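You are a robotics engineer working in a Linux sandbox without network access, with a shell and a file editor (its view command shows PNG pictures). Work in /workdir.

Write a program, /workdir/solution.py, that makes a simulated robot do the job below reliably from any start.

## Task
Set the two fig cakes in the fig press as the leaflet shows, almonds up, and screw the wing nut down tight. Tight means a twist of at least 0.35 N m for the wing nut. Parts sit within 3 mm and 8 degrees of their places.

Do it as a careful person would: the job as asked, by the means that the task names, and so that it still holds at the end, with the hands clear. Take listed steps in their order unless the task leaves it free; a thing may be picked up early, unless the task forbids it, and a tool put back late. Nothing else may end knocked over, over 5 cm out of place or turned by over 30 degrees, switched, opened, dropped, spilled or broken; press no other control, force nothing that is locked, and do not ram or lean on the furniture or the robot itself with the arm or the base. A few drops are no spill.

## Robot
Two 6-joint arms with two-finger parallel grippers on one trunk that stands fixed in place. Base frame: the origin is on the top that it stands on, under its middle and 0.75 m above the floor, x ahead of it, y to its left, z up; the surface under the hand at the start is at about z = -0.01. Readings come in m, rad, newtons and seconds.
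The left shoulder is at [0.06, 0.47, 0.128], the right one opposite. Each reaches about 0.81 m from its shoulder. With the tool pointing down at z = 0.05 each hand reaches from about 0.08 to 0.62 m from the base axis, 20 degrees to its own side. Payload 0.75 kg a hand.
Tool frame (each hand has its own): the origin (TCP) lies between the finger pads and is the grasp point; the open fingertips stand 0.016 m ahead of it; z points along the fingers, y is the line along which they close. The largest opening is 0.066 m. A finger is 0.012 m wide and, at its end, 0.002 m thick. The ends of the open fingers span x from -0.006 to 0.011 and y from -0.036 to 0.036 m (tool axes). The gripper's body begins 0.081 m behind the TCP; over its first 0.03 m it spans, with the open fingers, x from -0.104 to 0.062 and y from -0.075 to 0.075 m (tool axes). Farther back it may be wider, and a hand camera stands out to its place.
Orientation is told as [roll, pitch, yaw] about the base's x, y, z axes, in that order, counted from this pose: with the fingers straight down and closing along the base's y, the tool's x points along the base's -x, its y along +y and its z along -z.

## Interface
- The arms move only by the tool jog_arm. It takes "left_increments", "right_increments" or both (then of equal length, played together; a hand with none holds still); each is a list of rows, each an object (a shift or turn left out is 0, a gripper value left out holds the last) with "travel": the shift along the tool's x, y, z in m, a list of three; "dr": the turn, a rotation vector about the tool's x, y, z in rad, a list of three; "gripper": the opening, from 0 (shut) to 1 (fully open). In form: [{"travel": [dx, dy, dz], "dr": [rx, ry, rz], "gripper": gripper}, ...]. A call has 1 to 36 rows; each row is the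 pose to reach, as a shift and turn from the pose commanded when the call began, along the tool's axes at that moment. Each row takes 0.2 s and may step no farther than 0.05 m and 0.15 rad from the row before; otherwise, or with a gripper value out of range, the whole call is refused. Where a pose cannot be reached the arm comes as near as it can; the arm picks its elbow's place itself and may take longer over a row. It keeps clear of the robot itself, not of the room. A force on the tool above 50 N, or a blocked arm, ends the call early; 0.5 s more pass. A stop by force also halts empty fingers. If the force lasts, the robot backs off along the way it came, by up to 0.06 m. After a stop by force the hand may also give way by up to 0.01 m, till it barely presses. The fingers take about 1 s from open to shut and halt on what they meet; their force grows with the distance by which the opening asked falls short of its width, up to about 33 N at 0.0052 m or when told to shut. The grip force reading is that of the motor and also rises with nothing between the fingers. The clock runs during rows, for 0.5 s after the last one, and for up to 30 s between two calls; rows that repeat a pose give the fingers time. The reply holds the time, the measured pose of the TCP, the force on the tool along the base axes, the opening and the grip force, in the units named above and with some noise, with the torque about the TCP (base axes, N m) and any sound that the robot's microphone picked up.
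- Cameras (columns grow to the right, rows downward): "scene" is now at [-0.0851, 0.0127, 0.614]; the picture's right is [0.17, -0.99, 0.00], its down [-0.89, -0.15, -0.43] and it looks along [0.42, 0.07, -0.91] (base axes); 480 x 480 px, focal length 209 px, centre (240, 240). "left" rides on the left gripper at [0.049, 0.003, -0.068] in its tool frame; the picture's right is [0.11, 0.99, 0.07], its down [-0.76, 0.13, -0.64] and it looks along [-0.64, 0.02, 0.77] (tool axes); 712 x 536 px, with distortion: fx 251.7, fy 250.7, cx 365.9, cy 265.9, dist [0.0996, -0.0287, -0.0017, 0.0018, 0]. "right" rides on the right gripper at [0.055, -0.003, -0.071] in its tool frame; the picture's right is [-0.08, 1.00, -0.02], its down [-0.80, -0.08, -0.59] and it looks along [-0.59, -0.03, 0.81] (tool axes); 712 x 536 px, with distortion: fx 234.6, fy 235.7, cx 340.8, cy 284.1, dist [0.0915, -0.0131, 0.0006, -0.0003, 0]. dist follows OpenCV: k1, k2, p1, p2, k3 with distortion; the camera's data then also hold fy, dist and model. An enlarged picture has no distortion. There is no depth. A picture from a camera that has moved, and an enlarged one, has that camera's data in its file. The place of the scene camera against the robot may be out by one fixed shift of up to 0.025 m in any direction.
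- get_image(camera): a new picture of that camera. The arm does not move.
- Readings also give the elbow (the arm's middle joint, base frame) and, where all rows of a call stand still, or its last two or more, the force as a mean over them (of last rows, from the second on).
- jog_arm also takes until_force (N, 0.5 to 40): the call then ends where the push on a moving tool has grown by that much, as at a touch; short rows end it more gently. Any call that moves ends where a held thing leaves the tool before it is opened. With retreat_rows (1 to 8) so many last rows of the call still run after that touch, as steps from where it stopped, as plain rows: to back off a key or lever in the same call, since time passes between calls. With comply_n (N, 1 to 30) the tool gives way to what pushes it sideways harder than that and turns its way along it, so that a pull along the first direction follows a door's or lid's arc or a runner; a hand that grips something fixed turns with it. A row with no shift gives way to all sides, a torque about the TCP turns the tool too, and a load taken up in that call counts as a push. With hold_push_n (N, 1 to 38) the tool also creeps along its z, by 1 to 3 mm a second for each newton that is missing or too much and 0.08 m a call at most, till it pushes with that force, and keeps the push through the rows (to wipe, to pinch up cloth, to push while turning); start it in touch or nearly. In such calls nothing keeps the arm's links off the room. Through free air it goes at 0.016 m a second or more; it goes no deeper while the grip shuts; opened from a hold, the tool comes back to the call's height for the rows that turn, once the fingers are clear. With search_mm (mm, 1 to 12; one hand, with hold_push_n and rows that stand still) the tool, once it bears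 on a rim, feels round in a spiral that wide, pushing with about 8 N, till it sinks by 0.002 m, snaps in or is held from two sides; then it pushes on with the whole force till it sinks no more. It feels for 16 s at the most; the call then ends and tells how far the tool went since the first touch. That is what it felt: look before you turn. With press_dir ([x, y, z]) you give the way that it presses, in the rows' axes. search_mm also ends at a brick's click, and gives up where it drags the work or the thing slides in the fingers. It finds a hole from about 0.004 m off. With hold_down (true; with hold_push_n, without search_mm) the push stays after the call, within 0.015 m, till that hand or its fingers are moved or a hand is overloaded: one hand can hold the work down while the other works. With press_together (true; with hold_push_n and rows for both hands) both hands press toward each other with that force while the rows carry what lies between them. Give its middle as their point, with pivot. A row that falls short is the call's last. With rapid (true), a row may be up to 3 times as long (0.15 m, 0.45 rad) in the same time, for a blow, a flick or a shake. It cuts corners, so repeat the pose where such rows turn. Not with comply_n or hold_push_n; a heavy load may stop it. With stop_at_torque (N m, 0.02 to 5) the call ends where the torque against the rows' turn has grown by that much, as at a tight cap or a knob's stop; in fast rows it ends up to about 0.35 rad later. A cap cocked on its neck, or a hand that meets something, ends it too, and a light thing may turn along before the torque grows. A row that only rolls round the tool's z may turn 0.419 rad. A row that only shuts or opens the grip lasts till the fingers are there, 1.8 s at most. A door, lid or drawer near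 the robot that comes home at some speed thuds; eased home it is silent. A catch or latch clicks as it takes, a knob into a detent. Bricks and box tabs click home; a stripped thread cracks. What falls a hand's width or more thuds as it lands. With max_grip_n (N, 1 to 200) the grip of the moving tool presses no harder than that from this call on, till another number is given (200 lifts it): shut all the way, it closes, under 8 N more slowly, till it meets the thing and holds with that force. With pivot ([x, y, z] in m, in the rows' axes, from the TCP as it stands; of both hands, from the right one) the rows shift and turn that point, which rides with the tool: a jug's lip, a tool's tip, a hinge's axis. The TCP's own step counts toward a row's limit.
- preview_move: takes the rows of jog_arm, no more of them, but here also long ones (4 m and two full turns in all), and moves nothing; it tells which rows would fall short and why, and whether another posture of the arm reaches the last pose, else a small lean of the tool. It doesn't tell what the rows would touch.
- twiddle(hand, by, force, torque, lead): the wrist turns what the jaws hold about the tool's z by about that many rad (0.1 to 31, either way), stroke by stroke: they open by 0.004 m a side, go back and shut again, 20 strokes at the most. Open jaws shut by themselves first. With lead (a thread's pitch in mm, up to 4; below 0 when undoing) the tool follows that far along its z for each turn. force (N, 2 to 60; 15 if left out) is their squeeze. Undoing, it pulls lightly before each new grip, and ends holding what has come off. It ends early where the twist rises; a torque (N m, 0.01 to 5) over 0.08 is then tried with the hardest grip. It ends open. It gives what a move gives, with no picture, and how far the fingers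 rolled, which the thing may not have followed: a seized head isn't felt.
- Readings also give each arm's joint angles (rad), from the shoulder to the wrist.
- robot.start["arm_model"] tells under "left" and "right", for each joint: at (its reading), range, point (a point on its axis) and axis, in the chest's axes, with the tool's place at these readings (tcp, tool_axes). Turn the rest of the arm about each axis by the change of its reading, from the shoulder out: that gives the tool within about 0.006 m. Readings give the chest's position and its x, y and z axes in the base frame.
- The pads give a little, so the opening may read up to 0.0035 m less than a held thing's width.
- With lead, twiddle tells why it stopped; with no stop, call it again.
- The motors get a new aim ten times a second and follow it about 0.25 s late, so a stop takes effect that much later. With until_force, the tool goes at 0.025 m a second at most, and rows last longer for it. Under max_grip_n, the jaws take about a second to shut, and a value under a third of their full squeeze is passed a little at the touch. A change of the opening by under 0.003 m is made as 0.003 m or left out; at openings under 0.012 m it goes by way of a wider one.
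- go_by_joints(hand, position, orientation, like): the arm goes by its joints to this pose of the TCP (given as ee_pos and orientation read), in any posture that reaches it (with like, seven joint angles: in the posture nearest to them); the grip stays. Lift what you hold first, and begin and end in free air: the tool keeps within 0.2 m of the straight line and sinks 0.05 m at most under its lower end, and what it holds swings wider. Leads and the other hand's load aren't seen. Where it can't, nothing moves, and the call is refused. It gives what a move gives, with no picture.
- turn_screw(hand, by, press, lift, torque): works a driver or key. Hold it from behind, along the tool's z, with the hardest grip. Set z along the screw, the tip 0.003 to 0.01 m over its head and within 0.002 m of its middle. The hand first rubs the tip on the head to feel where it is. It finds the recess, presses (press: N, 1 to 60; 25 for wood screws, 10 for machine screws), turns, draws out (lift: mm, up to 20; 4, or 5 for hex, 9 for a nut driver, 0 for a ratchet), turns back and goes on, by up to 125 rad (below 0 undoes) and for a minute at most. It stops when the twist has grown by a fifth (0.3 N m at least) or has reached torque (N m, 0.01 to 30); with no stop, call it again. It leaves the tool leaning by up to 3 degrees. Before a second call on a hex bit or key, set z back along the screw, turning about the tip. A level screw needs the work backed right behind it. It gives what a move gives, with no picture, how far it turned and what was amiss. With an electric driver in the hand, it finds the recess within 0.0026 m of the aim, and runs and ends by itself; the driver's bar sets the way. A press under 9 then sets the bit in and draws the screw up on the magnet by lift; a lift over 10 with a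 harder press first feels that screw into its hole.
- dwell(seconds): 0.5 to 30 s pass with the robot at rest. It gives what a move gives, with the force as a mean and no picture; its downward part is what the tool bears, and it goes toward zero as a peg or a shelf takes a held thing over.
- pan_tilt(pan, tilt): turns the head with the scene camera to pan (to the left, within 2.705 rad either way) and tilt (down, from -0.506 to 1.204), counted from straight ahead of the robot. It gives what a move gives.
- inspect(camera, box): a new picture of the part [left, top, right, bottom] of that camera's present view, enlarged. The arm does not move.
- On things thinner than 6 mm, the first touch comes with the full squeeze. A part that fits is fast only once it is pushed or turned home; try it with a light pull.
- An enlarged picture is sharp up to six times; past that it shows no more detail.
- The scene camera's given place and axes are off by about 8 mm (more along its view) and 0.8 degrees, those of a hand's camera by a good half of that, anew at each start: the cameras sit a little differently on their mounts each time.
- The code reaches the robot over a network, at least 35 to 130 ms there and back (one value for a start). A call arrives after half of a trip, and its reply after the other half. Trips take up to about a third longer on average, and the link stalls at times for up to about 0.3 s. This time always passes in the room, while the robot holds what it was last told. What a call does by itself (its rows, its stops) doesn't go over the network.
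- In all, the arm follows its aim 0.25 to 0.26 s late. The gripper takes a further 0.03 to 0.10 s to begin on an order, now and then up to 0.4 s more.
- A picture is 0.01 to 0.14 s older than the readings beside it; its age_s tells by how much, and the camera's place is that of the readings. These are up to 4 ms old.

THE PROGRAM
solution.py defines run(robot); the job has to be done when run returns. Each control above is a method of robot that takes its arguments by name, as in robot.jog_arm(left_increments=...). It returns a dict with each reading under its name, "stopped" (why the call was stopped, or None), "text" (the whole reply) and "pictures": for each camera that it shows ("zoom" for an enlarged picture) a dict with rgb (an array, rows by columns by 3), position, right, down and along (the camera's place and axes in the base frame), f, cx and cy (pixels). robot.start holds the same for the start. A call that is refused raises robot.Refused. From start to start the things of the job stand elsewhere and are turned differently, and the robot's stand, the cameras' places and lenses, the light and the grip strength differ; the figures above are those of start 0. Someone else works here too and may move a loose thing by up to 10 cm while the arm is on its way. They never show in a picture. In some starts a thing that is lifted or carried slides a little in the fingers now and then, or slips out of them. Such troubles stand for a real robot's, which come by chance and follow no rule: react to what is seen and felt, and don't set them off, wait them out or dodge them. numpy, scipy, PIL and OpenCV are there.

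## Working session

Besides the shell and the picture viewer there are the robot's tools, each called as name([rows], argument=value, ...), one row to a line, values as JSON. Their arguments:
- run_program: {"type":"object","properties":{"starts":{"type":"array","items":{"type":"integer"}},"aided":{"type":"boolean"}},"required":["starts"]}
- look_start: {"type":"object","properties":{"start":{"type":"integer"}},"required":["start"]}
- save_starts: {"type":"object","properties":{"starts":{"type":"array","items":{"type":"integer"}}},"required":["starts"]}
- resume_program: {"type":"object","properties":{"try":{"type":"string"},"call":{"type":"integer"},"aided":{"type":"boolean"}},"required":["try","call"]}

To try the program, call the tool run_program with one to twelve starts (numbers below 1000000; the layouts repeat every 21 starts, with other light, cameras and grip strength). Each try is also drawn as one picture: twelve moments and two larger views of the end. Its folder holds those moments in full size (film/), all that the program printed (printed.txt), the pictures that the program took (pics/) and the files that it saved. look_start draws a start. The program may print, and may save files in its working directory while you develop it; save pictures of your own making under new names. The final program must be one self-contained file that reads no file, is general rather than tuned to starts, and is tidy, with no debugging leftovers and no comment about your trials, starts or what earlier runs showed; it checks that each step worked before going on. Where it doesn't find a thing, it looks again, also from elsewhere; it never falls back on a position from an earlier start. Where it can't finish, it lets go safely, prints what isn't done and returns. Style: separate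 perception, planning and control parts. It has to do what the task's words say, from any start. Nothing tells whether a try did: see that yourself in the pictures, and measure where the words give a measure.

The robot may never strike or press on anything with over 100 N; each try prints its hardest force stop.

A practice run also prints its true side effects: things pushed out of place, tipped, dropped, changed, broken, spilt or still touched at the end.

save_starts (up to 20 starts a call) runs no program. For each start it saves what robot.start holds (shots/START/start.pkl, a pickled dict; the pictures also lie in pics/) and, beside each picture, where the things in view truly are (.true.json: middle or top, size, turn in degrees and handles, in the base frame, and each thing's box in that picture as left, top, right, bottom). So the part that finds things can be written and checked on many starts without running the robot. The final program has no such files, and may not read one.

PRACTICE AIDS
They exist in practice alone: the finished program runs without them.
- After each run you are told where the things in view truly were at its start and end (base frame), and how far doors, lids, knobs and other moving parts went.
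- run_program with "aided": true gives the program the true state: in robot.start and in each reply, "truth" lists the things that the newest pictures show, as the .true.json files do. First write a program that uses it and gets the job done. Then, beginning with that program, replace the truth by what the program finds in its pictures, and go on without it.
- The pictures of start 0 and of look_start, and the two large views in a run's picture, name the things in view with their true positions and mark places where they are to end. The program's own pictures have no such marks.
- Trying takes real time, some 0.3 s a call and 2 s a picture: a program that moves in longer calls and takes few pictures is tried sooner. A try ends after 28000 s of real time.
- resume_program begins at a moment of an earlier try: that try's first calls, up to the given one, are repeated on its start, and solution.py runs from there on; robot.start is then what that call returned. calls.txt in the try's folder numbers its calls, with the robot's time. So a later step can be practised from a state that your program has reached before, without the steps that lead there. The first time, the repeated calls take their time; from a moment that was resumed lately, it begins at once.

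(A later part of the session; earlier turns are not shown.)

```bash
cd /workdir && cat src/30_world.py src/45_leaflet.py src/55_cameras.py
```

```text
# ======================================================================================
# Perception: what stands where
# ======================================================================================

# Turns (axis, angle) that take a part from upright to the other ways in which it can lie, or lean.
RESTS = {"mould": [(0, 90)], "cake": [(0, 90), (0, 180)], "spring": [(0, 90)],
         "follower": [(0, 101), (1, 110), (0, 180)], "nut": [(0, 96), (0, 180)]}
LEANS = {"mould": [(0, 30)], "cake": [(0, 25), (0, 60)], "follower": [(0, 25), (1, 25), (1, 75)],
         "bar": [(1, 10), (1, 22)], "washer": [(0, 25)], "nut": [(1, 25), (0, 65)]}

# The order in which parts are looked for, and how high over the table they are kept (mm).
STORED_AT = {"bar": 0, "mould": 0, "cake": 10, "follower": 0, "nut": 8, "washer": 20, "spring": 8}
COUNTS = {"bar": 1, "mould": 2, "cake": 2, "follower": 2, "nut": 1, "washer": 1, "spring": 1}
BOARDS = {"fig board": ["cake"], "peg board": ["spring", "washer", "nut"]}
SCALES = (0.93, 0.98, 1.03, 1.08)


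def rests(kind, leaning=False):
    turns = RESTS.get(kind, []) + LEANS.get(kind, []) * leaning
    return [np.eye(3)] + [about(axis, angle * DEG) for axis, angle in turns]


def around(point, reach):
    return point[:2] - reach * SIDES[:, None]


def lies_over(thing, slab):
    return slab.solids[0].distance(slab.inward(thing.middle()) * LEVEL + UP) < 0


def toward_eye(thing, eye, rise):
    """A thing moved along the line of sight until it is so much higher."""
    sight = eye - thing.middle()
    return thing.at(shifted(thing.frame, sight * rise / sight[2]))


class Changes:
    """Where the scene camera's view differs from its first one, or showed a part in that."""

    def __init__(self, top, parts):
        self.eye, self.height, self.first = top.eye, top.height, top.rgb.copy()
        for part in parts:
            cv2.fillConvexPoly(self.first, cv2.convexHull(self._cells(part.corners())[:, ::-1].copy()), (0, 0, 255))
        self.update(top)

    def _cells(self, points):
        level = meet_level(pose(self.eye), points - self.eye, self.height)[:, :2]
        return np.clip((level - TopView.CORNER) / MM, 0, np.array(TopView.SHAPE) - 1).astype(np.int32)

    def update(self, top):
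        ratios = (np.log((now + np.float32(20)) / (first + np.float32(20)))
                  for now, first in zip(cv2.split(top.rgb), cv2.split(self.first)))
        self.changed = np.any([np.abs(blur(ratio, 1.5)) > 0.13 for ratio in ratios], axis=0)

    def allow(self, thing, screens):
        """Whether a thing can be where it is thought to be: there is a change, or the place is hidden."""
        points = (2 * thing.corners() + thing.middle()) / 3
        possible = self.changed[tuple(self._cells(points).T)]
        return np.any([possible, *(screen.hides(points, self.eye) for screen in screens)], axis=0).mean() > 0.55


class World:
    """All that is known of the things on the table."""

    AREA = np.array([(-0.08, -0.55), (0.64, 0.6)])
    BACK_AREA = np.array([(0.2, -0.6), (0.75, 0.7)])
    SEEN = 0.36

    def __init__(self, table):
        self.table, self.scale = table, 1.0
        self.fixed = list(ROBOT_BODY)
        self.boards = []
        self.loose = []
        self.press = []
        self.doubted = []
        self.lost_at = None
        self.changes = None
        self.failed_grips = []
        self.surveyed = np.array([thing.position[:2] for thing in self.fixed])

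    @property
    def things(self):
        return self.fixed + self.boards + self.loose + self.press

    @property
    def base(self):
        return self.press[0]

    def ground(self):
        """The outline of the part of the table over which the things of the job are, or were, spread."""
        corners = [thing.corners()[:, :2] for thing in self.boards + self.loose + self.press]
        return cv2.convexHull(np.vstack([self.surveyed, *corners]).astype(np.float32))[:, 0]

    def resting(self, kind, rotation=np.eye(3), level=0.0, scale=None):
        """A thing at x = y = 0 whose lowest point is so many of its mm over the table."""
        shapes = SHAPES if rotation[2, 2] > 0.5 else LYING_SHAPES
        thing = Thing(kind, shapes[kind], pose(rotation=rotation), scale or self.scale)
        lift = self.table + level * thing.scale * MM - thing.corners()[:, 2].min()
        return thing.at(raised(thing.frame, lift))

    def _of_unknown_size(self, kind, top, area):
        models = [self.resting(kind, scale=scale) for scale in SCALES]
        return search(top, models, area, self.things, growth=0.02)

    def find_bystanders(self, whole_view):
        """Finds the leaflet and the crock, which only have to be kept clear of."""
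        leaflet = search_print(whole_view, self.resting("leaflet"), *leaflet_print(), self.BACK_AREA)
        crock = self._of_unknown_size("crock", TopView([whole_view], 0.3), self.BACK_AREA)[0]
        self.fixed += [thing for thing, least in ((leaflet, 0.5), (crock, 0.3)) if thing.quality > least]

    def find_base(self, top):
        base = self._of_unknown_size("base", top, self.AREA)[0]
        if base.quality > self.SEEN:
            self.press, self.scale = [base], base.scale

    def survey(self, top):
        """Takes in the first look over the table, at which the parts should still be laid out."""
        for kind in STORED_AT:
            self._admit(top, self._laid_out(top, kind, self.AREA), COUNTS[kind])
        for kind, carries in BOARDS.items():
            parts = [thing for thing in self.loose if thing.kind in carries]
            area = around(np.median([thing.position for thing in parts], axis=0), 0.07) if parts else self.AREA
            board = max(self._of_unknown_size(kind, top, area),
                        key=lambda slab: slab.quality + 0.15 * sum(lies_over(part, slab) for part in parts))
            for part in parts:
                if not lies_over(part, board):
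                    self.loose.remove(part)
                elif part.kind == "spring":
                    toward = pose(rotation=about(2, np.pi * (board.inward(part.position)[0] < 0)))
                    board = replace(board, solids=board.solids + PEGS, frame=board.frame @ toward)
            self.boards.append(board)
        self.surveyed = self.ground()
        self.find_strays(top)
        if not self.missing():
            self.changes = Changes(top, self.loose)

    def keep_what_stands(self, top):
        """Follows the press and the boards, and forgets the parts that are no longer seen where they were."""
        press = self._followed(top, self._assembly())
        if press.quality < 0.3:
            raise Trouble("the press is not seen")
        self.move_press(press)
        if self.changes:
            self.changes.update(top)
        for board in self.boards:
            if self._seen_again(top, board, self.things).quality < 0.6 * board.quality:
                board.frame = self._followed(top, board).frame
        self.loose = [thing for thing in self.loose if self._seen_again(top, thing, self.things).quality > 0.33]

    def find_strays(self, top, held=()):
        """Searches for the missing parts, however they may lie, and most closely where they were lost."""
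        areas = [self.AREA] if self.lost_at is None else [self.AREA, around(self.lost_at, 0.09)]
        for kind in sorted(set(self.missing(held)), key=list(STORED_AT).index):
            models = [self.resting(kind, rotation) for rotation in rests(kind, leaning=True)]
            found = [thing for model, area in itertools.product(models, areas)
                     for thing in search(top, [model], area, self.things, tries=max(12 // len(models), 3),
                                         depth=4 * MM, tilt=4 * DEG, settle=self._settled)]
            found += [thing for board in self.boards if kind in BOARDS[board.kind]
                      for thing in self._laid_out(top, kind, around(board.position, 0.1))]
            found.sort(key=lambda thing: -self._merit(thing, top.eye))
            self._admit(top, found, self.missing(held).count(kind))

    def missing(self, held=()):
        """The kinds of the parts whose place is not known, one entry for each part."""
        known = [thing.kind for thing in (*self.things, *held)]
        return [kind for kind, count in COUNTS.items() for _ in range(count - known.count(kind))]

    def pick_up(self, thing):
        """Takes note that a part is in a hand, which ends the search for it."""
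        self.loose.remove(thing)
        self.lost_at = None

    def doubt(self, thing):
        """Forgets a part that a closer look did not bear out."""
        self.loose.remove(thing)
        self.doubted.append(thing)

    def _trust(self, thing):
        """The quality of a find, less something for each time that one like it was doubted."""
        return thing.quality - 0.16 * sum(
            other.kind == thing.kind and np.linalg.norm(other.middle() - thing.middle()) < 12 * MM
            and abs(tilt_of(other.frame) - tilt_of(thing.frame)) < 0.5 for other in self.doubted)

    @staticmethod
    def _seen_again(top, thing, others):
        doubt = np.vstack([freedom(level=1.5 * MM, yaw=1 * DEG), along_sight(thing, top.frame, 2 * MM)])
        return fit(thing, views_of(thing, top.views), doubt, others, points=250)

    def _followed(self, top, thing):
        """A thing that is alike end for end, where it is seen now: at its known place or nearby."""
        nearby = search(top, [thing.at(pose(thing.position * UP))], around(thing.position, 0.13), tries=1)
        found = max(self._seen_again(top, thing, ()), *nearby, key=lambda option: option.quality)
        spin = wrap(yaw_of(found.frame) - yaw_of(thing.frame), np.pi)
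        level = toward_eye(found, top.eye, (thing.position - found.position)[2])
        return found.at(pose(level.position, about(2, spin) @ thing.frame[:3, :3]))

    def _assembly(self):
        """The base and all that is on it, but for the nut's wings, as one thing."""
        solids = []
        for thing in self.press:
            x, _, z = self.base.inward(thing.middle()) - thing.inward(thing.middle())
            solids += [solid.moved(x, z) for solid in thing.solids[:1 if thing.kind == "nut" else None]]
        return replace(self.base, solids=solids)

    def _settled(self, thing, eye):
        """A thing that seems to lie on the table, moved toward the eye onto any slab that it lies on;
        None where nothing can have come to lie."""
        slabs = [self.base] + self.boards
        lifted = [toward_eye(thing, eye, slab.solids[0].corners[:, 2].max() * slab.scale * MM) for slab in slabs]
        thing = next((option for option, slab in zip(lifted, slabs) if lies_over(option, slab)), thing)
        return thing if self.changes is None or self.changes.allow(thing, self.fixed + self.press) else None

    def _laid_out(self, top, kind, area):
        model = self.resting(kind, level=STORED_AT[kind])
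        return search(top, [model], area, self.fixed + self.loose + self.press, depth=4 * MM)

    def _merit(self, thing, eye):
        """How much visible outline speaks for a find; less so, the farther it is from the known things
        and from where it was lost."""
        outline = thing.outline(eye, 2.0)[0]
        seen = ~np.any([other.hides(outline, eye, 2.0) for other in self.things], axis=0)
        away = min(cv2.pointPolygonTest(self.ground(), thing.middle()[:2].tolist(), True), 0)
        rolled = 0 if self.lost_at is None else np.linalg.norm((thing.middle() - self.lost_at)[:2])
        return (self._trust(thing) - 0.2) * np.sqrt(seen.sum() * seen.mean()) / (1 + (away / 0.1) ** 2 + rolled / 0.1)

    def _admit(self, top, found, count):
        """Takes the first so many finds that can be real for loose parts."""
        enough, least = len(self.loose) + count, self.SEEN - 0.08 * bool(self.changes)
        for thing in found:
            sunk = max(self.table - thing.corners()[:, 2].min(), 0)
            thing = toward_eye(thing, top.eye, sunk)
            if (len(self.loose) < enough and self._trust(thing) > least and sunk < 12 * MM
                    and not any(overlap(thing, other) or in_line(thing, other, top.eye) for other in self.loose)):
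                self.loose.append(thing)

    def move_press(self, base):
        """Takes in a new pose of the base, which carries all that is on it."""
        step = base.frame @ inverse(self.base.frame)
        for thing in self.press:
            thing.frame = step @ thing.frame


def overhead(kin, point):
    """An upright tool pose at a point, with the camera looking away from the shoulder."""
    return pose(point, about(2, np.arctan2(*(point - kin.shoulder)[1::-1])) @ TOOL_DOWN)


def lookout(kin, bearing, distance, spin, lean=0, roll=0):
    """A tool pose high over the table: its bearing from the shoulder toward the middle (degrees),
    its distance (m), and the tool's turn, lean and roll (degrees)."""
    side = np.sign(kin.shoulder[1])
    facing = about(2, -side * bearing * DEG)
    leaning = about(2, side * spin * DEG) @ about(0, side * roll * DEG) @ about(1, -lean * DEG)
    return pose(kin.shoulder * LEVEL + facing @ (distance, 0, 0.24), facing @ leaning @ TOOL_DOWN)


CALIBRATION_POSTURES = [(65, 0.3, 0, -20, 0), (75, 0.46, 0, 0, 0), (55, 0.42, 70, -10, -10),
                        (75, 0.36, 150, 0, 0), (60, 0.22, 60, 10, -15), (80, 0.25, -40, 20, 15),
                        (55, 0.34, -90, -20, 0), (70, 0.47, -160, -20, 0), (70, 0.5, -60, 5, 15)]
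LOOKOUTS = [(52, 0.48, -100), (28, 0.42, -130), (62, 0.42, 40)]


@dataclass
class Place:
    """A place in the press: the part, its x on the base and its height there, the height at which
    the part first meets what guides it, and how far it may drop into the place (all in mm)."""

    kind: str
    x: float
    height: float
    entry: float
    drop: float = 0

    def seat(self, base):
        size = base.scale * MM
        return Seat(base.frame @ pose((self.x * size, 0, self.height * size)),
                    (self.entry - self.height) * size, self.drop * size, plumb=self.kind == "nut")


# The places in the leaflet's order. The nut's is where its thread takes.
PLACES = [*[Place("mould", x, PLATE_TOP, BOSS_TOP) for x in BOSS_X * SIDES],
          *[Place("cake", x, BOSS_TOP, 76, drop=34) for x in BOSS_X * SIDES],
          *[Place("follower", x, 62, 76) for x in BOSS_X * SIDES],
          Place("bar", 0, 96, STUD_TOP), Place("spring", 0, 114, STUD_TOP, drop=15),
          Place("washer", 0, 144, STUD_TOP, drop=10), Place("nut", 0, 156.3, STUD_TOP)]
PITCH = 1.25 * MM


def choose_part(world, kind, seat):
    """The loose part for a seat: one that has stuck over it, or else the one on its side."""
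    side = np.sign(seat.frame[1, 3] - world.base.position[1])
    parts = [thing for thing in world.loose if thing.kind == kind]
    if not parts:
        raise Trouble(f"no {kind} was found")
    return max(parts, key=lambda thing: (np.linalg.norm((thing.middle() - seat.frame[:3, 3])[:2]) < 0.06,
                                         side * thing.position[1]))


# ======================================================================================
# Control: taking pictures
# ======================================================================================

class Cameras:
    """Takes pictures and, once there is a calibration, gives them their cameras' true poses."""

    TILE = 100

    def __init__(self, robot):
        self.robot = robot
        self.calibration = None
        self.lenses = {}

    def picture(self, camera):
        self.lenses[camera] = self.robot.get_image(camera=camera)["pictures"][camera]
        return View(self.lenses[camera])

    def _enlarged(self, camera, box):
        return View(self.robot.inspect(camera=camera, box=[int(edge) for edge in box])["pictures"]["zoom"])

    def scene_tiles(self, area):
        """Enlarged pictures of the scene camera that together cover an area of the table."""
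        whole = View(self.lenses["scene"], self.calibration and self.calibration.scene_camera)
        pixels = whole.project(np.array(list(itertools.product(*np.transpose(area), (-0.01, 0.04)))))[0]
        low, high = np.maximum(pixels.min(axis=0), 0), np.minimum(pixels.max(axis=0), whole.size)
        starts = [np.linspace(a, b - self.TILE, int((b - a - 6) // (self.TILE - 6)) + 1)
                  for a, b in zip(low, high)]
        corners = np.clip(list(itertools.product(*starts)), 0, whole.size - self.TILE).astype(int)
        ground = whole.project(np.mgrid[(*(slice(a, b, 30j) for a, b in np.transpose(area)),
                                         slice(-0.01, 0.04, 2j))].reshape(3, -1).T)[0]
        tiles = [self._enlarged("scene", [*corner, *corner + self.TILE]) for corner in corners
                 if np.all((ground > corner) & (ground < corner + self.TILE), axis=1).any()]
        return self.from_scene(tiles)

    def from_scene(self, views):
        for view in views if self.calibration else ():
            view.frame = self.calibration.scene_camera
        return views

    def on_hand(self, hand):
        """A hand's camera, in the tool's frame."""
        return View(self.lenses[hand], self.calibration.mount(hand))

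    def _by_hand(self, hand, box):
        view = self._enlarged(hand, box)
        view.frame = self.calibration.hand_camera(hand, self.calibration.angles_at(hand, view))
        return view

    def hand_tiles(self, arm):
        """Enlarged pictures that together cover what an arm's camera sees."""
        arm.rest()
        size = self.on_hand(arm.hand).size
        return [self._by_hand(arm.hand, [*size * corner, *size * np.add(corner, 0.36)])
                for corner in itertools.product((0, 0.32, 0.64), repeat=2)]

    def close_up(self, arm, points, border):
        """An enlarged picture, by an arm's camera, of some points and a border around them."""
        arm.rest()
        camera = self.on_hand(arm.hand)
        around = border * np.vstack([camera.frame[:3, :2].T, -camera.frame[:3, :2].T])
        pixels = camera.project((carry(inverse(arm.tool), points)[:, None] + around).reshape(-1, 3))[0]
        low, high = np.clip([pixels.min(axis=0), pixels.max(axis=0)], 0, camera.size)
        half = camera.size * max(np.max((high - low) / camera.size), 1 / 6) / 2
        middle = np.clip((low + high) / 2, half, camera.size - half)
        return self._by_hand(arm.hand, [*middle - half, *middle + half])
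```

```bash
cd /workdir && cat src/40_plan.py
```

```text
# ======================================================================================
# Planning
# ======================================================================================

def skin(solids, spacing):
    """Points, in m, along the edges and just under the faces of solids drawn in mm."""
    points = []
    for solid in solids:
        lines = [np.linspace(low, high, int((high - low) / spacing) + 2)
                 for low, high in zip(solid.corners.min(axis=0), solid.corners.max(axis=0))]
        grid = np.stack(np.meshgrid(*lines), axis=-1).reshape(-1, 3)
        points += [grid[np.abs(solid.distance(grid)) < 0.15 * spacing], solid.corners]
    return MM * np.vstack(points)


BODY_POINTS = skin(HAND_BODY + [HAND_CAMERA], 9)


def hand_points(width):
    lines = [line for finger in hand_shape(width)[:4] for line in finger.lines]
    tips = np.vstack([finger.corners[:4] for finger in hand_shape(width + 3 * MM)[:2]])
    return np.vstack([MM * tips, MM * dotted(lines, 7)[0], BODY_POINTS])


class Relief:
    """A height map of the table, against which the hand and its load are kept clear.

    Ground far from everything that was seen counts as taken up by unknown things. The map is kept
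    widened by several margins; in the last, which is for travel, the robot's body is swollen too.
    """

    CELL, CORNER, SHAPE = 2 * MM, np.array([-0.3, -0.85]), (600, 850)
    MARGINS = np.array([2, 5, 9, 14, 22]) * MM
    UNKNOWN_HEIGHT, KNOWN_BORDER, BODY_SWELL = 0.17, 0.12, 1.15

    def __init__(self, world, without=None):
        self.table = world.table
        hull = self.cells(world.ground())[:, ::-1].astype(np.int32)
        away = cv2.distanceTransform(cv2.fillConvexPoly(np.ones(self.SHAPE, np.uint8), hull, 0),
                                     cv2.DIST_L2, 3) * self.CELL
        self.heights = (world.table + self.UNKNOWN_HEIGHT * (away > self.KNOWN_BORDER)).astype(np.float32)
        for thing in world.things:
            if thing is not without:
                self._draw(thing)
        if without is not None:
            foot = without.corners()[:, 2].min()
            self.heights[np.abs(self.heights - foot) < 5 * MM] = foot
        self.widened = [self._widen(margin) for margin in self.MARGINS]
        for part in ROBOT_BODY:
            self._draw(replace(part, scale=self.BODY_SWELL))
        self.widened.append(self._widen(self.MARGINS[-1]))

    def _widen(self, margin):
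        size = 2 * round(margin / self.CELL) + 1
        return cv2.dilate(self.heights, cv2.getStructuringElement(cv2.MORPH_ELLIPSE, (size, size)))

    def cells(self, points):
        return np.clip((points[..., :2] - self.CORNER) / self.CELL + 0.5,
                       0, np.array(self.SHAPE) - 1).astype(int)

    def _draw(self, thing):
        for solid in thing.solids:
            cells = self.cells(thing.outward(solid.corners))
            part = tuple(slice(low, high + 1) for low, high in zip(cells.min(axis=0), cells.max(axis=0)))
            places = self.CORNER + self.CELL * np.mgrid[part].reshape(2, -1).T
            below = np.insert(places, 2, -0.2, axis=1)
            enter, leave = solid.span(thing.inward(below), thing.inward(below + UP), 0.0)
            tops = np.where(leave > enter, leave - 0.2, -1).reshape(self.heights[part].shape)
            self.heights[part] = np.maximum(self.heights[part], tops)

    def under(self, points, level=0):
        """The greatest height within one of the margins of each point."""
        return self.widened[level].take(self.cells(points) @ (self.SHAPE[1], 1))

    def lifts(self, tools, points, levels=range(len(MARGINS))):
        """How far each tool pose has to rise to keep each margin; fingertips may come close."""
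        spots = carry(tools, points)
        cells = self.cells(spots) @ (self.SHAPE[1], 1)
        share = np.clip((FINGER_TIP[-1] * MM - points[:, 2]) / 0.08, 0.02, 1)
        return np.array([(self.widened[level].take(cells) + self.MARGINS[level] * share
                          - spots[..., 2]).max(axis=-1) for level in levels])

    def travel_lift(self, tools, points, gap=18 * MM):
        spots = carry(tools, points)
        return (self.under(spots, -1) + gap - spots[..., 2]).max(axis=-1, initial=0)


@dataclass
class Hold:
    """Where the pads take a part (mm), along which of its axes they close, and on what width."""

    point: tuple
    axis: int
    width: float
    cost: float = 0.0


HOLDS = {
    "mould": [Hold((0, 0, 34), 0, 58.8)],
    "cake": [Hold((0, 0, 21), 0, 50), Hold((0, 0, 14), 0, 50, 1.5)],
    "follower": [Hold((0, 0, 35), 1, 39.8), Hold((0, 0, 28), 0, 30, 0.3)],
    "bar": [Hold((0, 0, 11), 1, 20), *[Hold((x, 0, 11), 1, 20, 1.5) for x in 18 * SIDES]],
    "spring": [Hold((0, 0, 22), 0, 17.4), Hold((0, 0, 15), 0, 17.4, 1.0)],
    "washer": [Hold((0, 0, 2), 0, 26), Hold((0, 0, 6.9), 0, 26, 0.5), Hold((0, 0, 8), 0, 26, 1.2)],
    "nut": [Hold((-2.5, 0, 9.5), 1, 20), Hold((0, 0, 17), 0, 54, 9.0), Hold((0, 4, 17), 0, 54, 9.5)],
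}
PAD = np.array([2.5, 0, 10]) * MM
GRASP_LEANS = np.unique(np.outer(SIDES, (0, 10, 20, 30, 40, 50, 65, 80, 95, 110, 130, 145))) * DEG
ALIKE_UPSIDE_DOWN = ("mould", "bar", "spring", "washer")


@dataclass
class Grasp:
    frame: np.ndarray
    width: float
    cost: float = 0.0

    @property
    def opening(self):
        return min(self.width + 12 * MM, OPENING)


@dataclass
class Seat:
    """Where a part is to go: its pose, the height over it at which the part first meets what
    guides it, and the greatest height from which it may be let go."""

    frame: np.ndarray
    entry: float = 0.0
    drop: float = 0.0
    plumb: bool = False

    def holds(self, thing):
        """Whether a part sits in the seat, as nearly as pictures can tell."""
        error = inverse(self.frame) @ thing.frame
        tilt = abs(wrap(tilt_of(error), np.pi * (1 if thing.kind in ALIKE_UPSIDE_DOWN else 2)))
        spin = abs(wrap(yaw_of(error), np.pi)) * (thing.kind in ("follower", "bar"))
        away = np.linalg.norm(thing.middle() - thing.at(self.frame).middle())
        return away < 4.5 * MM and tilt < 7 * DEG and spin < 6 * DEG


@dataclass
class Move:
    cost: float
    hand: str = None
    grasp: Grasp = None
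    seat: Seat = None


def grasps_of(thing):
    size, closing = thing.scale * MM, (about(2, np.pi / 2), np.eye(3))
    return [Grasp(pose(np.multiply(hold.point, size), closing[hold.axis] @ about(1, lean) @ TOOL_DOWN) @ pose(-PAD),
                  hold.width * size, hold.cost) for hold in HOLDS[thing.kind] for lean in GRASP_LEANS]


def twins(kind):
    """The motions, in a part's own frame, after which it fills the same space."""
    step = 180 if PERIODS[kind] == np.pi else 15
    turns = pose(rotation=about(2, np.arange(0, 360, step) * DEG))
    if kind not in ALIKE_UPSIDE_DOWN:
        return turns
    flip = pose((0, 0, SHAPES[kind][0].corners[:, 2].max() * MM), about(0, np.pi))
    return np.concatenate([turns, turns @ flip])


def righted(thing):
    """A part that is left on the table as it comes to rest: if it leans but little, on its foot."""
    axis = thing.frame[:3, 2] * np.sign(thing.frame[2, 2])
    pivot = min(thing.corners(), key=lambda corner: corner[2])
    tip = unit(np.cross(axis, UP)) * np.arccos(min(axis[2], 1)) * (axis[2] > 0.85)
    return thing.at(pose(pivot, turn(tip)) @ pose(-pivot) @ thing.frame)


def reach_cost(kin, tools):
    """Grows as the arm is stretched out or nears a limit; infinite where it does not reach."""
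    q = kin.solve(tools)
    spare = kin.spare(q)
    cost = 4 * np.maximum(1.1 - q[..., 2], 0) ** 2 + 8 * np.maximum(0.35 - spare, 0) ** 2
    return np.where((spare > 0.08) & (q[..., 2] > 0.3) & (q[..., 4] > 0.3), cost, np.inf)


def body_cost(kin, tools, points):
    """Grows as the robot, by its own readings, takes the hand to come too near its body."""
    cost = np.zeros(len(tools))
    for part in ROBOT_BODY:
        if np.linalg.norm(tools[:, :3, 3] - part.position, axis=1).min() < 0.24:
            spots = carry(kin.flawless.tool(np.nan_to_num(kin.solve(tools))), points)
            cost += (np.maximum(16 * MM - part.distance(spots).min(axis=1), 0) / (3 * MM)) ** 2
    return cost


class Planner:
    """Chooses the hand, the grasp and, where one move will not do, a place to set a part down."""

    TIGHTNESS_COSTS = np.array([5.0, 2.2, 1.0, 0.35, 0.0])
    HOVER, RELAY_COST, FAIR_COST = 0.035, 2.0, 14.0

    def __init__(self, world, arms, thing):
        self.world, self.arms, self.thing = world, arms, thing
        self.relief = Relief(world, without=thing)
        self.twins = twins(thing.kind)
        self.twins[:, :3, 3] *= thing.scale

    def rate(self, seat, grasp):
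        """For a part at a seat: the tool's poses, and each hand's costs for them."""
        tools = seat.frame @ self.twins @ grasp.frame
        lean = np.arccos(np.clip(-tools[:, 2, 2], -1, 1))
        cost = np.where(lean < (8 if seat.plumb else 62) * DEG, (lean / (32 * DEG)) ** 2, np.inf)
        for failed in self.world.failed_grips:
            cost += 3 * (np.linalg.norm((tools - failed)[:, :3] * (0.03, 0.03, 0.03, 1), axis=(1, 2)) < 0.016)
        costs = np.array([cost + np.maximum(reach_cost(kin, tools),
                                            reach_cost(kin, raised(tools, seat.entry + self.HOVER)))
                          + 0.02 * np.abs(np.nan_to_num(kin.solve(tools)[:, 5]))
                          for kin in map(self.arms.get, HANDS)])
        some = np.isfinite(costs).any(axis=0)
        if some.any():
            points = hand_points(grasp.opening)
            lifts = np.maximum(self.relief.lifts(tools[some], points), 0)
            options = np.where(lifts <= seat.drop, self.TIGHTNESS_COSTS[:, None] + 20 * lifts, np.inf)
            costs[:, some] += options.min(axis=0) + [body_cost(self.arms[hand], tools[some], points[::5])
                                                     for hand in HANDS]
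            tools[some] = raised(tools[some], np.choose(options.argmin(axis=0), lifts))
        return tools, costs

    def best_tool(self, hand, seat, grasp):
        """The best pose of a hand to leave the part at a seat."""
        tools, costs = self.rate(seat, grasp)
        costs = costs[HANDS.index(hand)]
        if np.isinf(costs.min()):
            raise Trouble(f"the {self.thing.kind} cannot be set down as it is held")
        return tools[costs.argmin()]

    def _table(self, seat, grasps):
        """Costs by grasp, hand and twin."""
        return np.array([self.rate(seat, grasp)[1] + grasp.cost / 2 for grasp in grasps])

    def _best(self, grasps, taking, putting, seat):
        costs = taking.min(axis=2) + putting.min(axis=2)
        index, hand = np.unravel_index(costs.argmin(), costs.shape)
        twin = self.twins[taking[index, hand].argmin()]
        return Move(costs.min(), HANDS[hand], replace(grasps[index], frame=twin @ grasps[index].frame), seat)

    def _free_places(self, rotation, near, count):
        """Free places on the bare table, by how near they are to the farthest of some points."""
        model = self.world.resting(self.thing.kind, rotation)
        round_ = PERIODS[model.kind] != np.pi and abs(rotation[2, 2]) > 0.99
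        yaws = np.arange(0, 1 if round_ else 180 if rotation[2, 2] > 0.99 else 360, 20) * DEG
        spots = np.mgrid[0.06:0.5:0.012, -0.3:0.3:0.012, 0:1].reshape(3, -1).T
        frames = (pose(spots[:, None], about(2, yaws)) @ model.frame).reshape(-1, 4, 4)
        outline = carry(frames, skin(model.solids, 12)[::2] * model.scale)
        crowded = [self.relief.under(outline, level).max(axis=1) > self.world.table + 5.5 * MM
                   for level in (2, 4)]
        far = np.linalg.norm(frames[:, None, :2, 3] - np.array(near)[:, :2], axis=-1).max(axis=1)
        far = np.where(crowded[0], np.inf, far + 0.03 * crowded[1])
        for _ in range(count):
            best = frames[far.argmin()]
            if np.isfinite(far.min()):
                yield Seat(best, drop=7 * MM if model.kind == "washer" else 1 * MM)
            far[np.linalg.norm((frames - best)[:, :3] * (0.03, 0.03, 0.03, 1), axis=(1, 2)) < 0.025] = np.inf

    def place_near(self, hand, tool, grasp):
        """A free place at which a hand can leave the part as it holds it."""
        options = [(self.rate(place, grasp)[1][HANDS.index(hand)].min() + 3 * number, place)
                   for number, rotation in enumerate(rests(self.thing.kind)[:2])
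                   for near in ([tool[:3, 3]], [tool[:3, 3], self.arms[hand].shoulder])
                   for place in self._free_places(rotation, near, 25)]
        cost, place = min(options, key=lambda option: option[0], default=(np.inf, None))
        if np.isinf(cost):
            raise Trouble(f"there is no free place for the {self.thing.kind}")
        return place

    def open_ground(self, hand):
        """An upright pose of a hand, just over the table, as far from everything as can be."""
        room = cv2.distanceTransform((self.relief.heights < self.world.table + MM).astype(np.uint8), cv2.DIST_L2, 3)
        spots = np.mgrid[0.1:0.45:0.01, -0.45:0.45:0.01, 0:1].reshape(3, -1).T
        tools = pose(spots + (self.world.table + 22 * MM) * UP, TOOL_DOWN)
        costs = reach_cost(self.arms[hand], tools) - room[tuple(self.relief.cells(spots).T)]
        return tools[costs.argmin()]

    def _relay_stages(self):
        """Sets of places at which to leave the part on its way, each a step farther from the seat:
        upright, leaning so that it drops onto its foot, and on its side."""
        kind, tilt = self.thing.kind, min(map(tilt_of, self.thing.frame @ self.twins))
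        stages = [[np.eye(3)], [about(axis, 20 * DEG) for axis in range(1 + (PERIODS[kind] == np.pi))],
                  [rotation for rotation in rests(kind) if abs(rotation[2, 2]) < 0.5]]
        spots = [([kin.shoulder for kin in self.arms.values()], 24), ([self.thing.position], 12)]
        for rotations in stages[:3 if tilt > 0.5 else 1]:
            yield [place for rotation in rotations for near, count in spots
                   for place in self._free_places(rotation, near, count)]

    def next_move(self, seat, hands=HANDS):
        """The best move of the part to its seat, or else toward it, by one of some hands."""
        grasps = grasps_of(self.thing)
        taking = self._table(Seat(self.thing.frame), grasps)
        taking[:, [hand not in hands for hand in HANDS]] = np.inf
        finishing = self._table(seat, grasps)
        best = self._best(grasps, taking, finishing, seat)
        for places in self._relay_stages() if best.cost > taking.min() + finishing.min() + self.RELAY_COST else ():
            for place in places:
                retaking = self._table(Seat(righted(self.thing.at(place.frame)).frame), grasps)
                onward = self._best(grasps, retaking, finishing, None).cost
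                putting = self._table(place, grasps) + self.RELAY_COST + onward
                best = min(best, self._best(grasps, taking, putting, place), key=lambda move: move.cost)
                finishing = np.minimum(finishing, putting)
            if best.cost < self.FAIR_COST:
                break
        if np.isinf(best.cost):
            raise Trouble(f"there is no way to move the {self.thing.kind}")
        return best


def route(kin, start, target, relief, points):
    """Joint angles along which the hand and its load pass clear of everything to a pose,
    or to the lowest clear place over it."""
    shares = np.linspace(0, 1, 41)
    direct = kin.tool(start + shares[:, None] * (kin.solve(target) - start))
    outward = unit((direct[:, :3, 3] - kin.shoulder) * LEVEL)
    best, least = None, np.inf
    for bulge in (0, -0.04, -0.09, -0.15, -0.22, 0.05, 0.1) if not np.isnan(direct).any() else ():
        tools = shifted(direct, bulge * np.sin(np.pi * shares)[:, None] * outward)
        lifts = relief.travel_lift(tools, points)
        along = np.cumsum(np.linalg.norm(np.diff(tools[:, :3, 3], axis=0, prepend=tools[:1, :3, 3]), axis=1)
                          + 1 * MM)
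        lifts = np.max(lifts - 1.2 * np.maximum(np.abs(along - along[:, None]) - 0.01, 0), axis=1)
        last = relief.travel_lift(target, points)
        tools = np.concatenate([raised(tools[0], np.linspace(0, lifts[0], 5)), raised(tools, lifts),
                                raised(target, np.linspace(lifts[-1], last, 5))])
        path = kin.solve(tools)
        length = np.linalg.norm(np.diff(tools[:, :3, 3], axis=0) * (1, 1, 2), axis=1).sum()
        if kin.spare(path).min() > 0.02 and path[:, 2].min() > 0.2 and length < least:
            best, least = path[1:], length
    if best is None:
        raise Trouble("there is no clear way for the arm")
    return best


def viewpoints(kin, tool, camera, thing, riders, others, relief, points):
    """Two clear poses near a tool pose from which its camera sees a thing well, at an angle.

    The camera is given in the tool's frame, as are the riders: the hand and its load.
    """
    tools = shifted(tool, np.mgrid[-0.075:0.08:0.025, -0.075:0.08:0.025, 0:1].reshape(3, -1).T)
    tools = raised(tools, relief.travel_lift(tools, points))
    tools = tools[np.isfinite(reach_cost(kin, tools))]
    if len(tools) < 2:
        raise Trouble(f"there is no place from which to look at the {thing.kind}")
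    eyes, scores = (tools @ camera.frame)[:, :3, 3], []
    for option, eye in zip(tools, eyes):
        outline = thing.outline(eye, thing.radius() / MM / 6)[0]
        local = carry(inverse(option), outline)
        pixels, seen = camera.project(local)
        seen &= np.all((pixels > 25) & (pixels < camera.size - 25), axis=1)
        for rider in riders:
            seen &= ~rider.hides(local, camera.eye, 4.0)
        for other in others:
            seen &= ~other.hides(outline, eye)
        detour = np.linalg.norm((option - tool)[:2, 3])
        scores.append(seen.mean() ** 2 / (np.linalg.norm(eye - thing.middle()) + 0.5 * detour))
    sights = unit(eyes - thing.middle())
    angles = np.minimum(np.linalg.norm(sights - sights[:, None], axis=-1), 0.45)
    pair = np.unravel_index(np.argmax(np.outer(scores, scores) * angles), angles.shape)
    return sorted(tools[list(pair)], key=lambda option: -np.linalg.norm((option - tool)[:3, 3]))
```

```bash
cd /workdir && cat src/50_control.py src/60_skills.py
```

```text
# ======================================================================================
# Control: one arm
# ======================================================================================

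class Arm:
    """Moves one arm to true poses, making up for its errors, its sag and its friction.

    Each joint is aimed past its wanted angle by its sag and, in the way that it moves, its
    friction. What error the readings still show is trimmed out: in height by the whole arm,
    sideways by the wrist alone, whose joints stick least.
    """

    MOST_ROWS = 36
    STIFFNESS = np.array([43, 265, 227, 10, 37, 10])  # N m per rad

    def __init__(self, robot, hand):
        self.robot, self.hand = robot, hand
        self.told = self.kin = Kinematics(robot.start["arm_model"][hand], robot.start["chest position"])
        self.load, self.held_width, self.mishaps = None, 0.0, 0
        self.parked = False
        self.last_heights = 0.0, 0.0
        self._read(robot.start)
        self._start_afresh()

    def _read(self, reply):
        self.reply = reply
        rotation = Rotation.from_euler("xyz", self.reading("orientation")).as_matrix() @ TOOL_DOWN
        self.angles = self.told.solve(pose(self.reading("ee_pos"), rotation))

    def _start_afresh(self):
        """Takes it that the robot holds the arm where it stands, as it does after a stop."""
        self.wanted = self.angles
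        self.way, self.wrist_trim, self.height_trim, self.push = np.zeros(6), np.zeros(6), 0.0, 0.0
        self.aim = self._aim_for(self.angles)

    def reading(self, name):
        return np.array(self.reply[f"{self.hand}_{name}"])

    @property
    def tool(self):
        return self.kin.tool(self.angles)

    @property
    def goal(self):
        """The true pose that the tool was last sent to."""
        return self.kin.tool(self.wanted)

    @property
    def width(self):
        return float(self.reading("grip_width"))

    def hold(self, load):
        """Takes note of a thing in the fingers, given in the tool's frame."""
        self.load, self.held_width, self.mishaps = load, self.width, 0

    def grasp(self):
        return Grasp(inverse(self.load.frame), self.width)

    def _check_load(self):
        if self.load and self.width < 0.5 * self.held_width:
            lost, self.load = self.load, None
            raise Trouble(f"the {lost.kind} slipped out of the {self.hand} hand")

    def riders(self):
        """The hand and its load, in the tool's frame."""
        return [Thing("hand", hand_shape(self.width), pose())] + [self.load] * (self.load is not None)

    def points(self):
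        """Points all over the hand and its load, in the tool's frame."""
        return np.vstack([hand_points(self.width)] + [
            load.outward(skin(load.solids, 12) / MM) for load in self.riders()[1:]])

    def _aim_for(self, wanted):
        self.way = np.clip(self.way + (wanted - self.wanted) / 0.002, -1, 1)
        self.wanted = wanted
        tool = self.told.tool(wanted)
        lever = np.linalg.norm((tool[:3, 3] - 0.15 * tool[:3, 2] - self.told.shoulder)[:2])
        sag = np.array([0, -38 * lever, -10, 0, 0, 0]) * 1e-3
        friction = np.array([2, 26 * lever, 5, 0.5, 1.5, 1.5]) * 1e-3
        trimmed = self.told.solve(raised(tool, self.height_trim))
        trimmed = wanted if np.isnan(trimmed).any() else trimmed
        sinks = (tool[2, 3] - self.told.tool(wanted + 1e-4 * np.eye(6))[:, 2, 3]) / 1e-4
        return trimmed + sag + self.way * friction + self.wrist_trim + self.push * sinks / self.STIFFNESS

    def _call(self, control, **arguments):
        try:
            self._read(getattr(self.robot, control)(**arguments))
        except self.robot.Refused as refusal:
            raise Trouble(f"the {self.hand} arm refused: {refusal}") from refusal

    def _jog(self, rows, **options):
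        self._call("jog_arm", **{f"{self.hand}_increments": rows}, **options)

    def play(self, path, push=None, **options):
        """Runs through joint angles, one to a row; tells why the call was stopped, if it was.

        From the first rows on, and until another is given, the tool bears down with the force `push`.
        """
        begin, self.parked, aims = inverse(self.told.tool(self.aim)), False, []
        for wanted in path:
            self.push += 0 if push is None else np.clip(push - self.push, -7, 7)
            aims.append(self._aim_for(wanted))
        self._jog([{"travel": step[:3, 3].tolist(), "dr": turn_vector(step[:3, :3]).tolist()}
                   for step in begin @ self.told.tool(np.array(aims))], **options)
        self.aim = aims[-1]
        stopped = "a pose was out of reach" if "out of reach" in self.reply["text"] else self.reply["stopped"]
        if stopped:
            self._start_afresh()
        self._check_load()
        return stopped

    def jump(self, target):
        """Goes through free air by the robot's own planner; after that the aim is known exactly."""
        self._start_afresh()
        self.aim = self._aim_for(self.kin.solve(target))
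        told = self.told.tool(self.aim)
        orientation = Rotation.from_matrix(told[:3, :3] @ TOOL_DOWN).as_euler("xyz")
        self._call("go_by_joints", hand=self.hand, position=told[:3, 3].tolist(),
                   orientation=orientation.tolist())

    def follow(self, path, pace=0.03):
        """Goes along a list of joint angles, easing in and out; pace is the longest row."""
        self.last_heights = self.goal[2, 3], self.tool[2, 3]
        path = np.vstack([self.wanted, path])
        tools = self.kin.tool(path)
        steps = inverse(tools[:-1]) @ tools[1:]
        effort = np.maximum(np.linalg.norm(steps[:, :3, 3], axis=1) / pace,
                            np.linalg.norm(turn_vector(steps[:, :3, :3]), axis=1) / 0.11)
        along = np.concatenate([[0], np.cumsum(effort + 1e-9)])
        calls = int(along[-1] // (self.MOST_ROWS - 4)) + 1
        for begin, end in itertools.pairwise(np.linspace(0, along[-1], calls + 1)):
            count = int(np.ceil(end - begin + min(2, end - begin)))
            speed = np.minimum(np.minimum(np.arange(count), np.arange(count)[::-1]) + 1, 3)
            marks = begin + (end - begin) * np.cumsum(speed) / speed.sum()
            stopped = self.play(np.stack([np.interp(marks, along, column) for column in path.T], axis=1))
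            if stopped or np.linalg.norm(self.miss()) > 25 * MM:
                self.give_way()
                if np.linalg.norm(self.miss()) > 20 * MM:
                    self._start_afresh()
                raise Trouble(f"the {self.hand} arm was stopped: {stopped or 'it fell short'}")

    def swing(self, target):
        """Turns all joints evenly until the tool is at a pose."""
        self.follow(np.linspace(self.wanted, self.kin.solve(target), 13)[1:], pace=0.035)

    def slide(self, target, pace=0.012):
        """Goes straight to a pose."""
        step = inverse(self.goal) @ target
        shares = np.linspace(0, 1, 13)[1:, None]
        turns = Rotation.from_rotvec(shares * turn_vector(step[:3, :3])).as_matrix()
        path = self.kin.solve(self.goal @ pose(shares * step[:3, 3], turns))
        if self.kin.spare(path).min() < 0:
            raise Trouble(f"the {self.hand} arm does not reach")
        self.follow(path, pace)

    def miss(self):
        return self.goal[:3, 3] - self.tool[:3, 3]

    def held_up(self):
        """Whether something keeps the tool from sinking; friction alone shows as a smaller force."""
        lag = -self.miss()[2]
        return lag > 7 * MM or (lag > 2 * MM and self.reading("force")[2] > 8)

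    def trim(self, sideways=0.7, upward=0.7):
        """Takes a share of the present miss into the aim of the moves to come.

        A tool that has run ahead in height, and only waits for its goal, needs no trim.
        """
        sent, gone = self.goal[2, 3] - self.last_heights[0], self.tool[2, 3] - self.last_heights[1]
        if abs(gone) < 0.5 * MM and self.miss()[2] * sent < 0:
            upward = 0.0
        swings = (self.kin.tool(self.angles + 1e-4 * np.eye(6)[3:5])[:, :3, 3] - self.tool[:3, 3]) / 1e-4
        change = np.linalg.solve(np.vstack([swings, UP]).T, self.miss() * (sideways, sideways, upward))
        self.wrist_trim[3:5] = np.clip(self.wrist_trim[3:5] + change[:2], -0.03, 0.03)
        self.height_trim = np.clip(self.height_trim + change[2], -15 * MM, 15 * MM)

    def approach(self, target, free, within=0.5 * MM):
        """Comes down to a pose in ever shorter steps, trimming after each.

        Above the height `free` over the pose nothing can be in the way; below, it feels for that.
        """
        gap = max(self.goal[2, 3] - target[2, 3], free + 10 * MM)
        self.slide(raised(target, gap))
        for _ in range(60):
            guarded = gap <= free + 1e-6
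            aligned = np.linalg.norm(self.miss()[:2]) < within
            if not guarded:
                gap = max(free, gap - np.clip((gap - free) / 2, 4 * MM, 25 * MM))
            else:
                gap = max(0, gap - (4 * MM if aligned or gap > 7 * MM else 1 * MM))
            self.slide(raised(target, gap))
            if guarded and self.held_up():
                raise Trouble(f"something is in the way of the {self.hand} hand")
            self.trim()
            if gap == 0:
                return

    def press_down(self, target, gentle=0.0):
        """Sinks toward a pose until it is there or is held up; tells how high over it the tool is."""
        start = self.goal[2, 3] - target[2, 3]
        gap = start
        while gap > 0:
            gap = max(0, gap - (2 * MM if start - gap < gentle else 4 * MM))
            self.slide(raised(target, gap))
            if self.held_up():
                break
            self.trim(sideways=0.4, upward=0.3 * (self.reading("force")[2] < 5))
        return self.tool[2, 3] - target[2, 3]

    def rise(self, height):
        """Goes straight up, in short steps at first."""
        start = self.goal
        for gap in (*[gap for gap in np.array([3, 7, 13, 22, 35, 50]) * MM if gap < height], height):
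            self.slide(raised(start, gap))
            self.trim(sideways=0.5, upward=0.3)

    def settle(self, target):
        """Makes a small move, and trims until the tool stands there."""
        for _ in range(4):
            self.slide(target)
            if np.linalg.norm(self.miss() * (1, 1, 0.5)) < 0.6 * MM:
                break
            self.trim(upward=0.5)

    def twist(self, angle, advance=0.0, **options):
        """Turns the tool about its z, while it advances along it; tells whether it was stopped."""
        shares = np.linspace(0, 1, int(abs(angle) / 0.125) + 2)[1:]
        steps = pose(np.outer(shares, advance * UP), about(2, shares * angle))
        return bool(self.play(self.kin.solve(self.goal @ steps), **options))

    def give_way(self):
        """Stops straining: the place where the arm stands becomes its goal."""
        rows = int(np.abs(self.angles - self.wanted).sum() / 0.05) + 1
        self.play(np.linspace(self.wanted, self.angles, rows + 1)[1:self.MOST_ROWS])

    def push_down(self, force):
        """Bears down with a force from now on, and with none sideways."""
        if self.play([self.wanted] * 4, push=force):
            raise Trouble(f"the {self.hand} arm was stopped")

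    def rest(self, seconds=0.5):
        self._call("dwell", seconds=seconds)
        self._check_load()

    def open_to(self, width):
        self._jog([{"gripper": float(np.clip(width / OPENING, 0, 1))}] * 2)
        self.load = None

    def grip(self, force):
        self._jog([{"gripper": 0.0}] * 4, max_grip_n=force)


# ======================================================================================
# Control: looking at, taking and leaving parts
# ======================================================================================

GRIP_FORCES = {"mould": 25, "cake": 4.5, "follower": 25, "bar": 200, "spring": 20, "washer": 20, "nut": 25}


class Worker:
    """Both arms, the cameras and what is known of the table."""

    def __init__(self, robot):
        self.arms = {hand: Arm(robot, hand) for hand in HANDS}
        self.cameras = Cameras(robot)
        self.world = None

    def planner(self, thing):
        return Planner(self.world, {hand: arm.kin for hand, arm in self.arms.items()}, thing)

    def park(self, arm):
        if arm.parked:
            return
        home = pose(arm.kin.shoulder * LEVEL + (0.18, 0, 0.33), TOOL_DOWN)
        if self.world:
            self.travel(arm, home)
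        else:
            out = (arm.tool[:3, 3] - arm.kin.shoulder) * LEVEL
            back = min(0.3 - np.linalg.norm(out), 0) * unit(out)
            arm.slide(raised(shifted(arm.tool, back), 0.33 - arm.tool[2, 3]), pace=0.03)
        arm.jump(home)
        arm.parked = True

    def take_turn(self, hand):
        """Gets the other arm out of the way."""
        for arm in self.arms.values():
            if arm.hand != hand:
                self.park(arm)
        return self.arms[hand]

    def travel(self, arm, tool, relief=None):
        arm.wrist_trim[:], arm.height_trim = 0, max(arm.height_trim, 0)
        arm.follow(route(arm.kin, arm.wanted, tool, relief or Relief(self.world), arm.points()))

    def calibrate(self, tiles):
        calibration = Calibration({hand: arm.told for hand, arm in self.arms.items()}, tiles)
        for hand, arm in self.arms.items():
            arm.open_to(OPENING)
            shots = []
            for posture in CALIBRATION_POSTURES:
                arm.swing(lookout(arm.kin, *posture))
                arm.rest()
                shots.append((arm.angles, self.cameras.picture(hand)))
            self.park(arm)
            if calibration.add(hand, shots) < 5:
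                raise Trouble(f"the {hand} hand's camera could not be calibrated")
        calibration.polish()
        self.cameras.calibration = calibration
        for hand, arm in self.arms.items():
            arm.kin = calibration.true_arm(hand)

    def neighbours(self, thing):
        return [other for other in self.world.things if other is not thing and other.kind in (*HOLDS, "base")
                and np.linalg.norm(other.middle() - thing.middle()) < 0.2]

    @staticmethod
    def with_riders(arm, views):
        for view in views:
            view.riders = [rider.at(arm.tool @ rider.frame) for rider in arm.riders()]
        return views

    def glance(self, arm, thing, border=12 * MM):
        """A picture of a thing from where the hand is."""
        return self.with_riders(arm, [self.cameras.close_up(arm, thing.corners(), border)])[0]

    def look(self, arm, thing, tool, border=12 * MM):
        """Pictures of a thing from places near a tool pose."""
        relief, views = Relief(self.world), []
        for place in viewpoints(arm.kin, tool, self.cameras.on_hand(arm.hand), thing, arm.riders(),
                                self.neighbours(thing), relief, arm.points()):
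            self.travel(arm, place, relief)
            views.append(self.glance(arm, thing, border))
        return views

    def refit(self, thing, views, doubt, known=None, may_lean=False):
        """The thing as pictures show it; a much wider doubt is tried too, and kept if it fits better.

        Where the thing is only a guess at a known one, that one is given too.
        """
        others = self.neighbours(known or thing)
        found = fit(thing, views, doubt, others)
        if found.quality < 0.6:
            wide = np.vstack([2.5 * doubt, freedom(tilt=7 * DEG * may_lean)])
            strayed = fit(thing, views, wide, others)
            if strayed.quality > found.quality + 0.06:
                found = fit(strayed, views, wide / 3, others)
        latest = found if len(views) == 1 else fit(found, views[-1:], freedom(level=0.3 * MM), others, points=150)
        if found.quality < 0.33 or latest.quality < 0.25:
            raise Trouble(f"the {thing.kind} is not where it was expected")
        return found

    def recognise(self, thing, views, doubt, known=None):
        """Refits a part that may lean or, if it is a cake, lie the other way up."""
        found = self.refit(thing, views, doubt, known, may_lean=True)
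        if thing.kind == "cake":
            found = self.refit(with_almonds(found, views), views, doubt / 2, known or thing)
        return found

    def locate(self, thing, views):
        """Finds a loose part exactly, in the pictures of the hand that is to take it."""
        doubt = np.vstack([freedom(level=2 * MM, height=1 * MM, yaw=3 * DEG),
                           along_sight(thing, self.cameras.calibration.scene_camera, 4 * MM)])
        thing.frame = self.recognise(thing, views, doubt).frame
        if thing.corners()[:, 2].min() < self.world.table - 7 * MM:
            raise Trouble(f"the {thing.kind} does not lie as it seemed to")

    def see_load(self, arm):
        """Finds how the load sits in the fingers now."""
        view = self.cameras.close_up(arm, carry(arm.tool, arm.load.corners()), 10 * MM)
        squash = (arm.width / MM + 0.6) / (CAKE_WIDTH * arm.load.scale) if arm.load.kind == "cake" else 1.0
        view.frame = stretched(self.cameras.calibration.mount(arm.hand), np.array([1, min(squash, 1), 1]))
        view.riders = [Thing("hand", hand_shape(arm.width / min(squash, 1)), pose())]
        doubt = np.diag([1 * MM, 0.3 * MM, 0.6 * MM, 0.5 * DEG, 2 * DEG, 0.7 * DEG, 0])[:6]
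        found = fit(arm.load, [view], doubt)
        slipped = fit(arm.load, [view], doubt * [[4], [1], [8], [2], [6], [2]])
        if slipped.quality > found.quality + 0.04:
            found = fit(slipped, [view], doubt)
        if found.quality < 0.42:
            swivels = pose(PAD, about(1, np.arange(-75, 76, 15) * DEG)) @ pose(-PAD) @ arm.load.frame
            swivelled = fit(best_fit(map(arm.load.at, swivels), [view], 4 * doubt), [view], doubt)
            found = swivelled if swivelled.quality > found.quality + 0.08 else found
        if found.quality < 0.3:
            raise Trouble(f"the {found.kind} is not seen in the {arm.hand} hand")
        arm.load = found

    def take(self, arm, thing, grasp):
        tool = thing.frame @ grasp.frame
        over = thing.corners()[:, 2].max() - carry(tool, hand_points(grasp.opening))[:, 2].min()
        self.travel(arm, raised(tool, over + 15 * MM))
        thing.frame = self.refit(thing, [self.glance(arm, thing)], freedom(level=0.7 * MM)).frame
        tool = thing.frame @ grasp.frame
        arm.open_to(grasp.opening)
        try:
            arm.approach(tool, free=over + 3 * MM)
            arm.grip(GRIP_FORCES[thing.kind])
            if not 0.9 * grasp.width - 3.5 * MM < arm.width < grasp.width + 3 * MM:
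                arm.open_to(grasp.opening)
                raise Trouble(f"the fingers did not close on the {thing.kind}")
        except Trouble:
            self.world.failed_grips.append(tool)
            raise
        arm.hold(thing.at(shifted(inverse(arm.tool) @ thing.frame, (0, -(inverse(arm.tool) @ tool)[1, 3], 0))))
        self.world.pick_up(thing)
        self.lift(arm, Seat(thing.frame))

    def lift(self, arm, origin):
        """Lifts the load a little, and puts it back if it has begun to slide out; a cake is held only gently."""
        kind, gripped = arm.load.kind, arm.load.middle()
        arm.rise(20 * MM)
        self.see_load(arm)
        if (arm.load.middle() - gripped)[2] > (4.5 if kind == "cake" else 10) * MM:
            arm.press_down(raised(arm.goal, -self.fall(arm, arm.goal, origin)))
            self.let_go(arm)
            raise Trouble(f"the {kind} slid in the fingers")

    def back_out(self, arm):
        """Rises until the hand and its load are clear of everything."""
        arm.rest()
        lift = Relief(self.world).travel_lift(arm.goal, arm.points())
        if lift > 1 * MM:
            arm.rise(lift)

    def tool_for(self, arm, seat):
        """The tool's pose that leaves the load at a seat, or as near over it as the hand can come."""
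        roomy = replace(seat, drop=seat.drop + 2 * MM)
        return self.planner(arm.load.at(seat.frame)).best_tool(arm.hand, roomy, arm.grasp())

    @staticmethod
    def fall(arm, tool, seat):
        return arm.load.at(tool @ arm.load.frame).middle()[2] - arm.load.at(seat.frame).middle()[2]

    def let_go(self, arm):
        """Opens the fingers, and tells where the load then is."""
        thing = arm.load.at(arm.tool @ arm.load.frame)
        if arm.miss()[2] < -1.5 * MM:
            arm.height_trim -= arm.miss()[2] + 0.5 * MM
            arm.slide(arm.goal)
        arm.open_to(min(arm.width + 13 * MM, OPENING))
        self.world.loose.append(thing)
        arm.rise(25 * MM)
        return thing

    def set_down(self, arm, seat):
        """Leaves the load on the table."""
        self.travel(arm, raised(self.tool_for(arm, seat), 20 * MM))
        self.see_load(arm)
        tool = self.tool_for(arm, seat)
        self.travel(arm, raised(tool, 20 * MM))
        arm.approach(raised(tool, 5 * MM), free=3 * MM, within=2 * MM)
        fall, frame = self.fall(arm, tool, seat), tool @ arm.load.frame
        arm.press_down(raised(tool, -1.5 * MM * (fall < 0.5 * MM)), gentle=10 * MM)
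        thing = self.let_go(arm)
        thing.frame = righted(thing.at(raised(frame, -fall))).frame

    def put_away(self, arm):
        """Leaves the load on the table; by feel alone if it cannot be placed by sight."""
        try:
            self.set_down(arm, self.planner(arm.load).place_near(arm.hand, arm.tool, arm.grasp()))
        except Trouble:
            self.back_out(arm)
        if arm.load:
            tool = self.planner(arm.load).open_ground(arm.hand)
            self.travel(arm, raised(tool, 0.1))
            arm.press_down(tool)
            arm.give_way()
            arm.open_to(OPENING)
            arm.rise(0.07)
```

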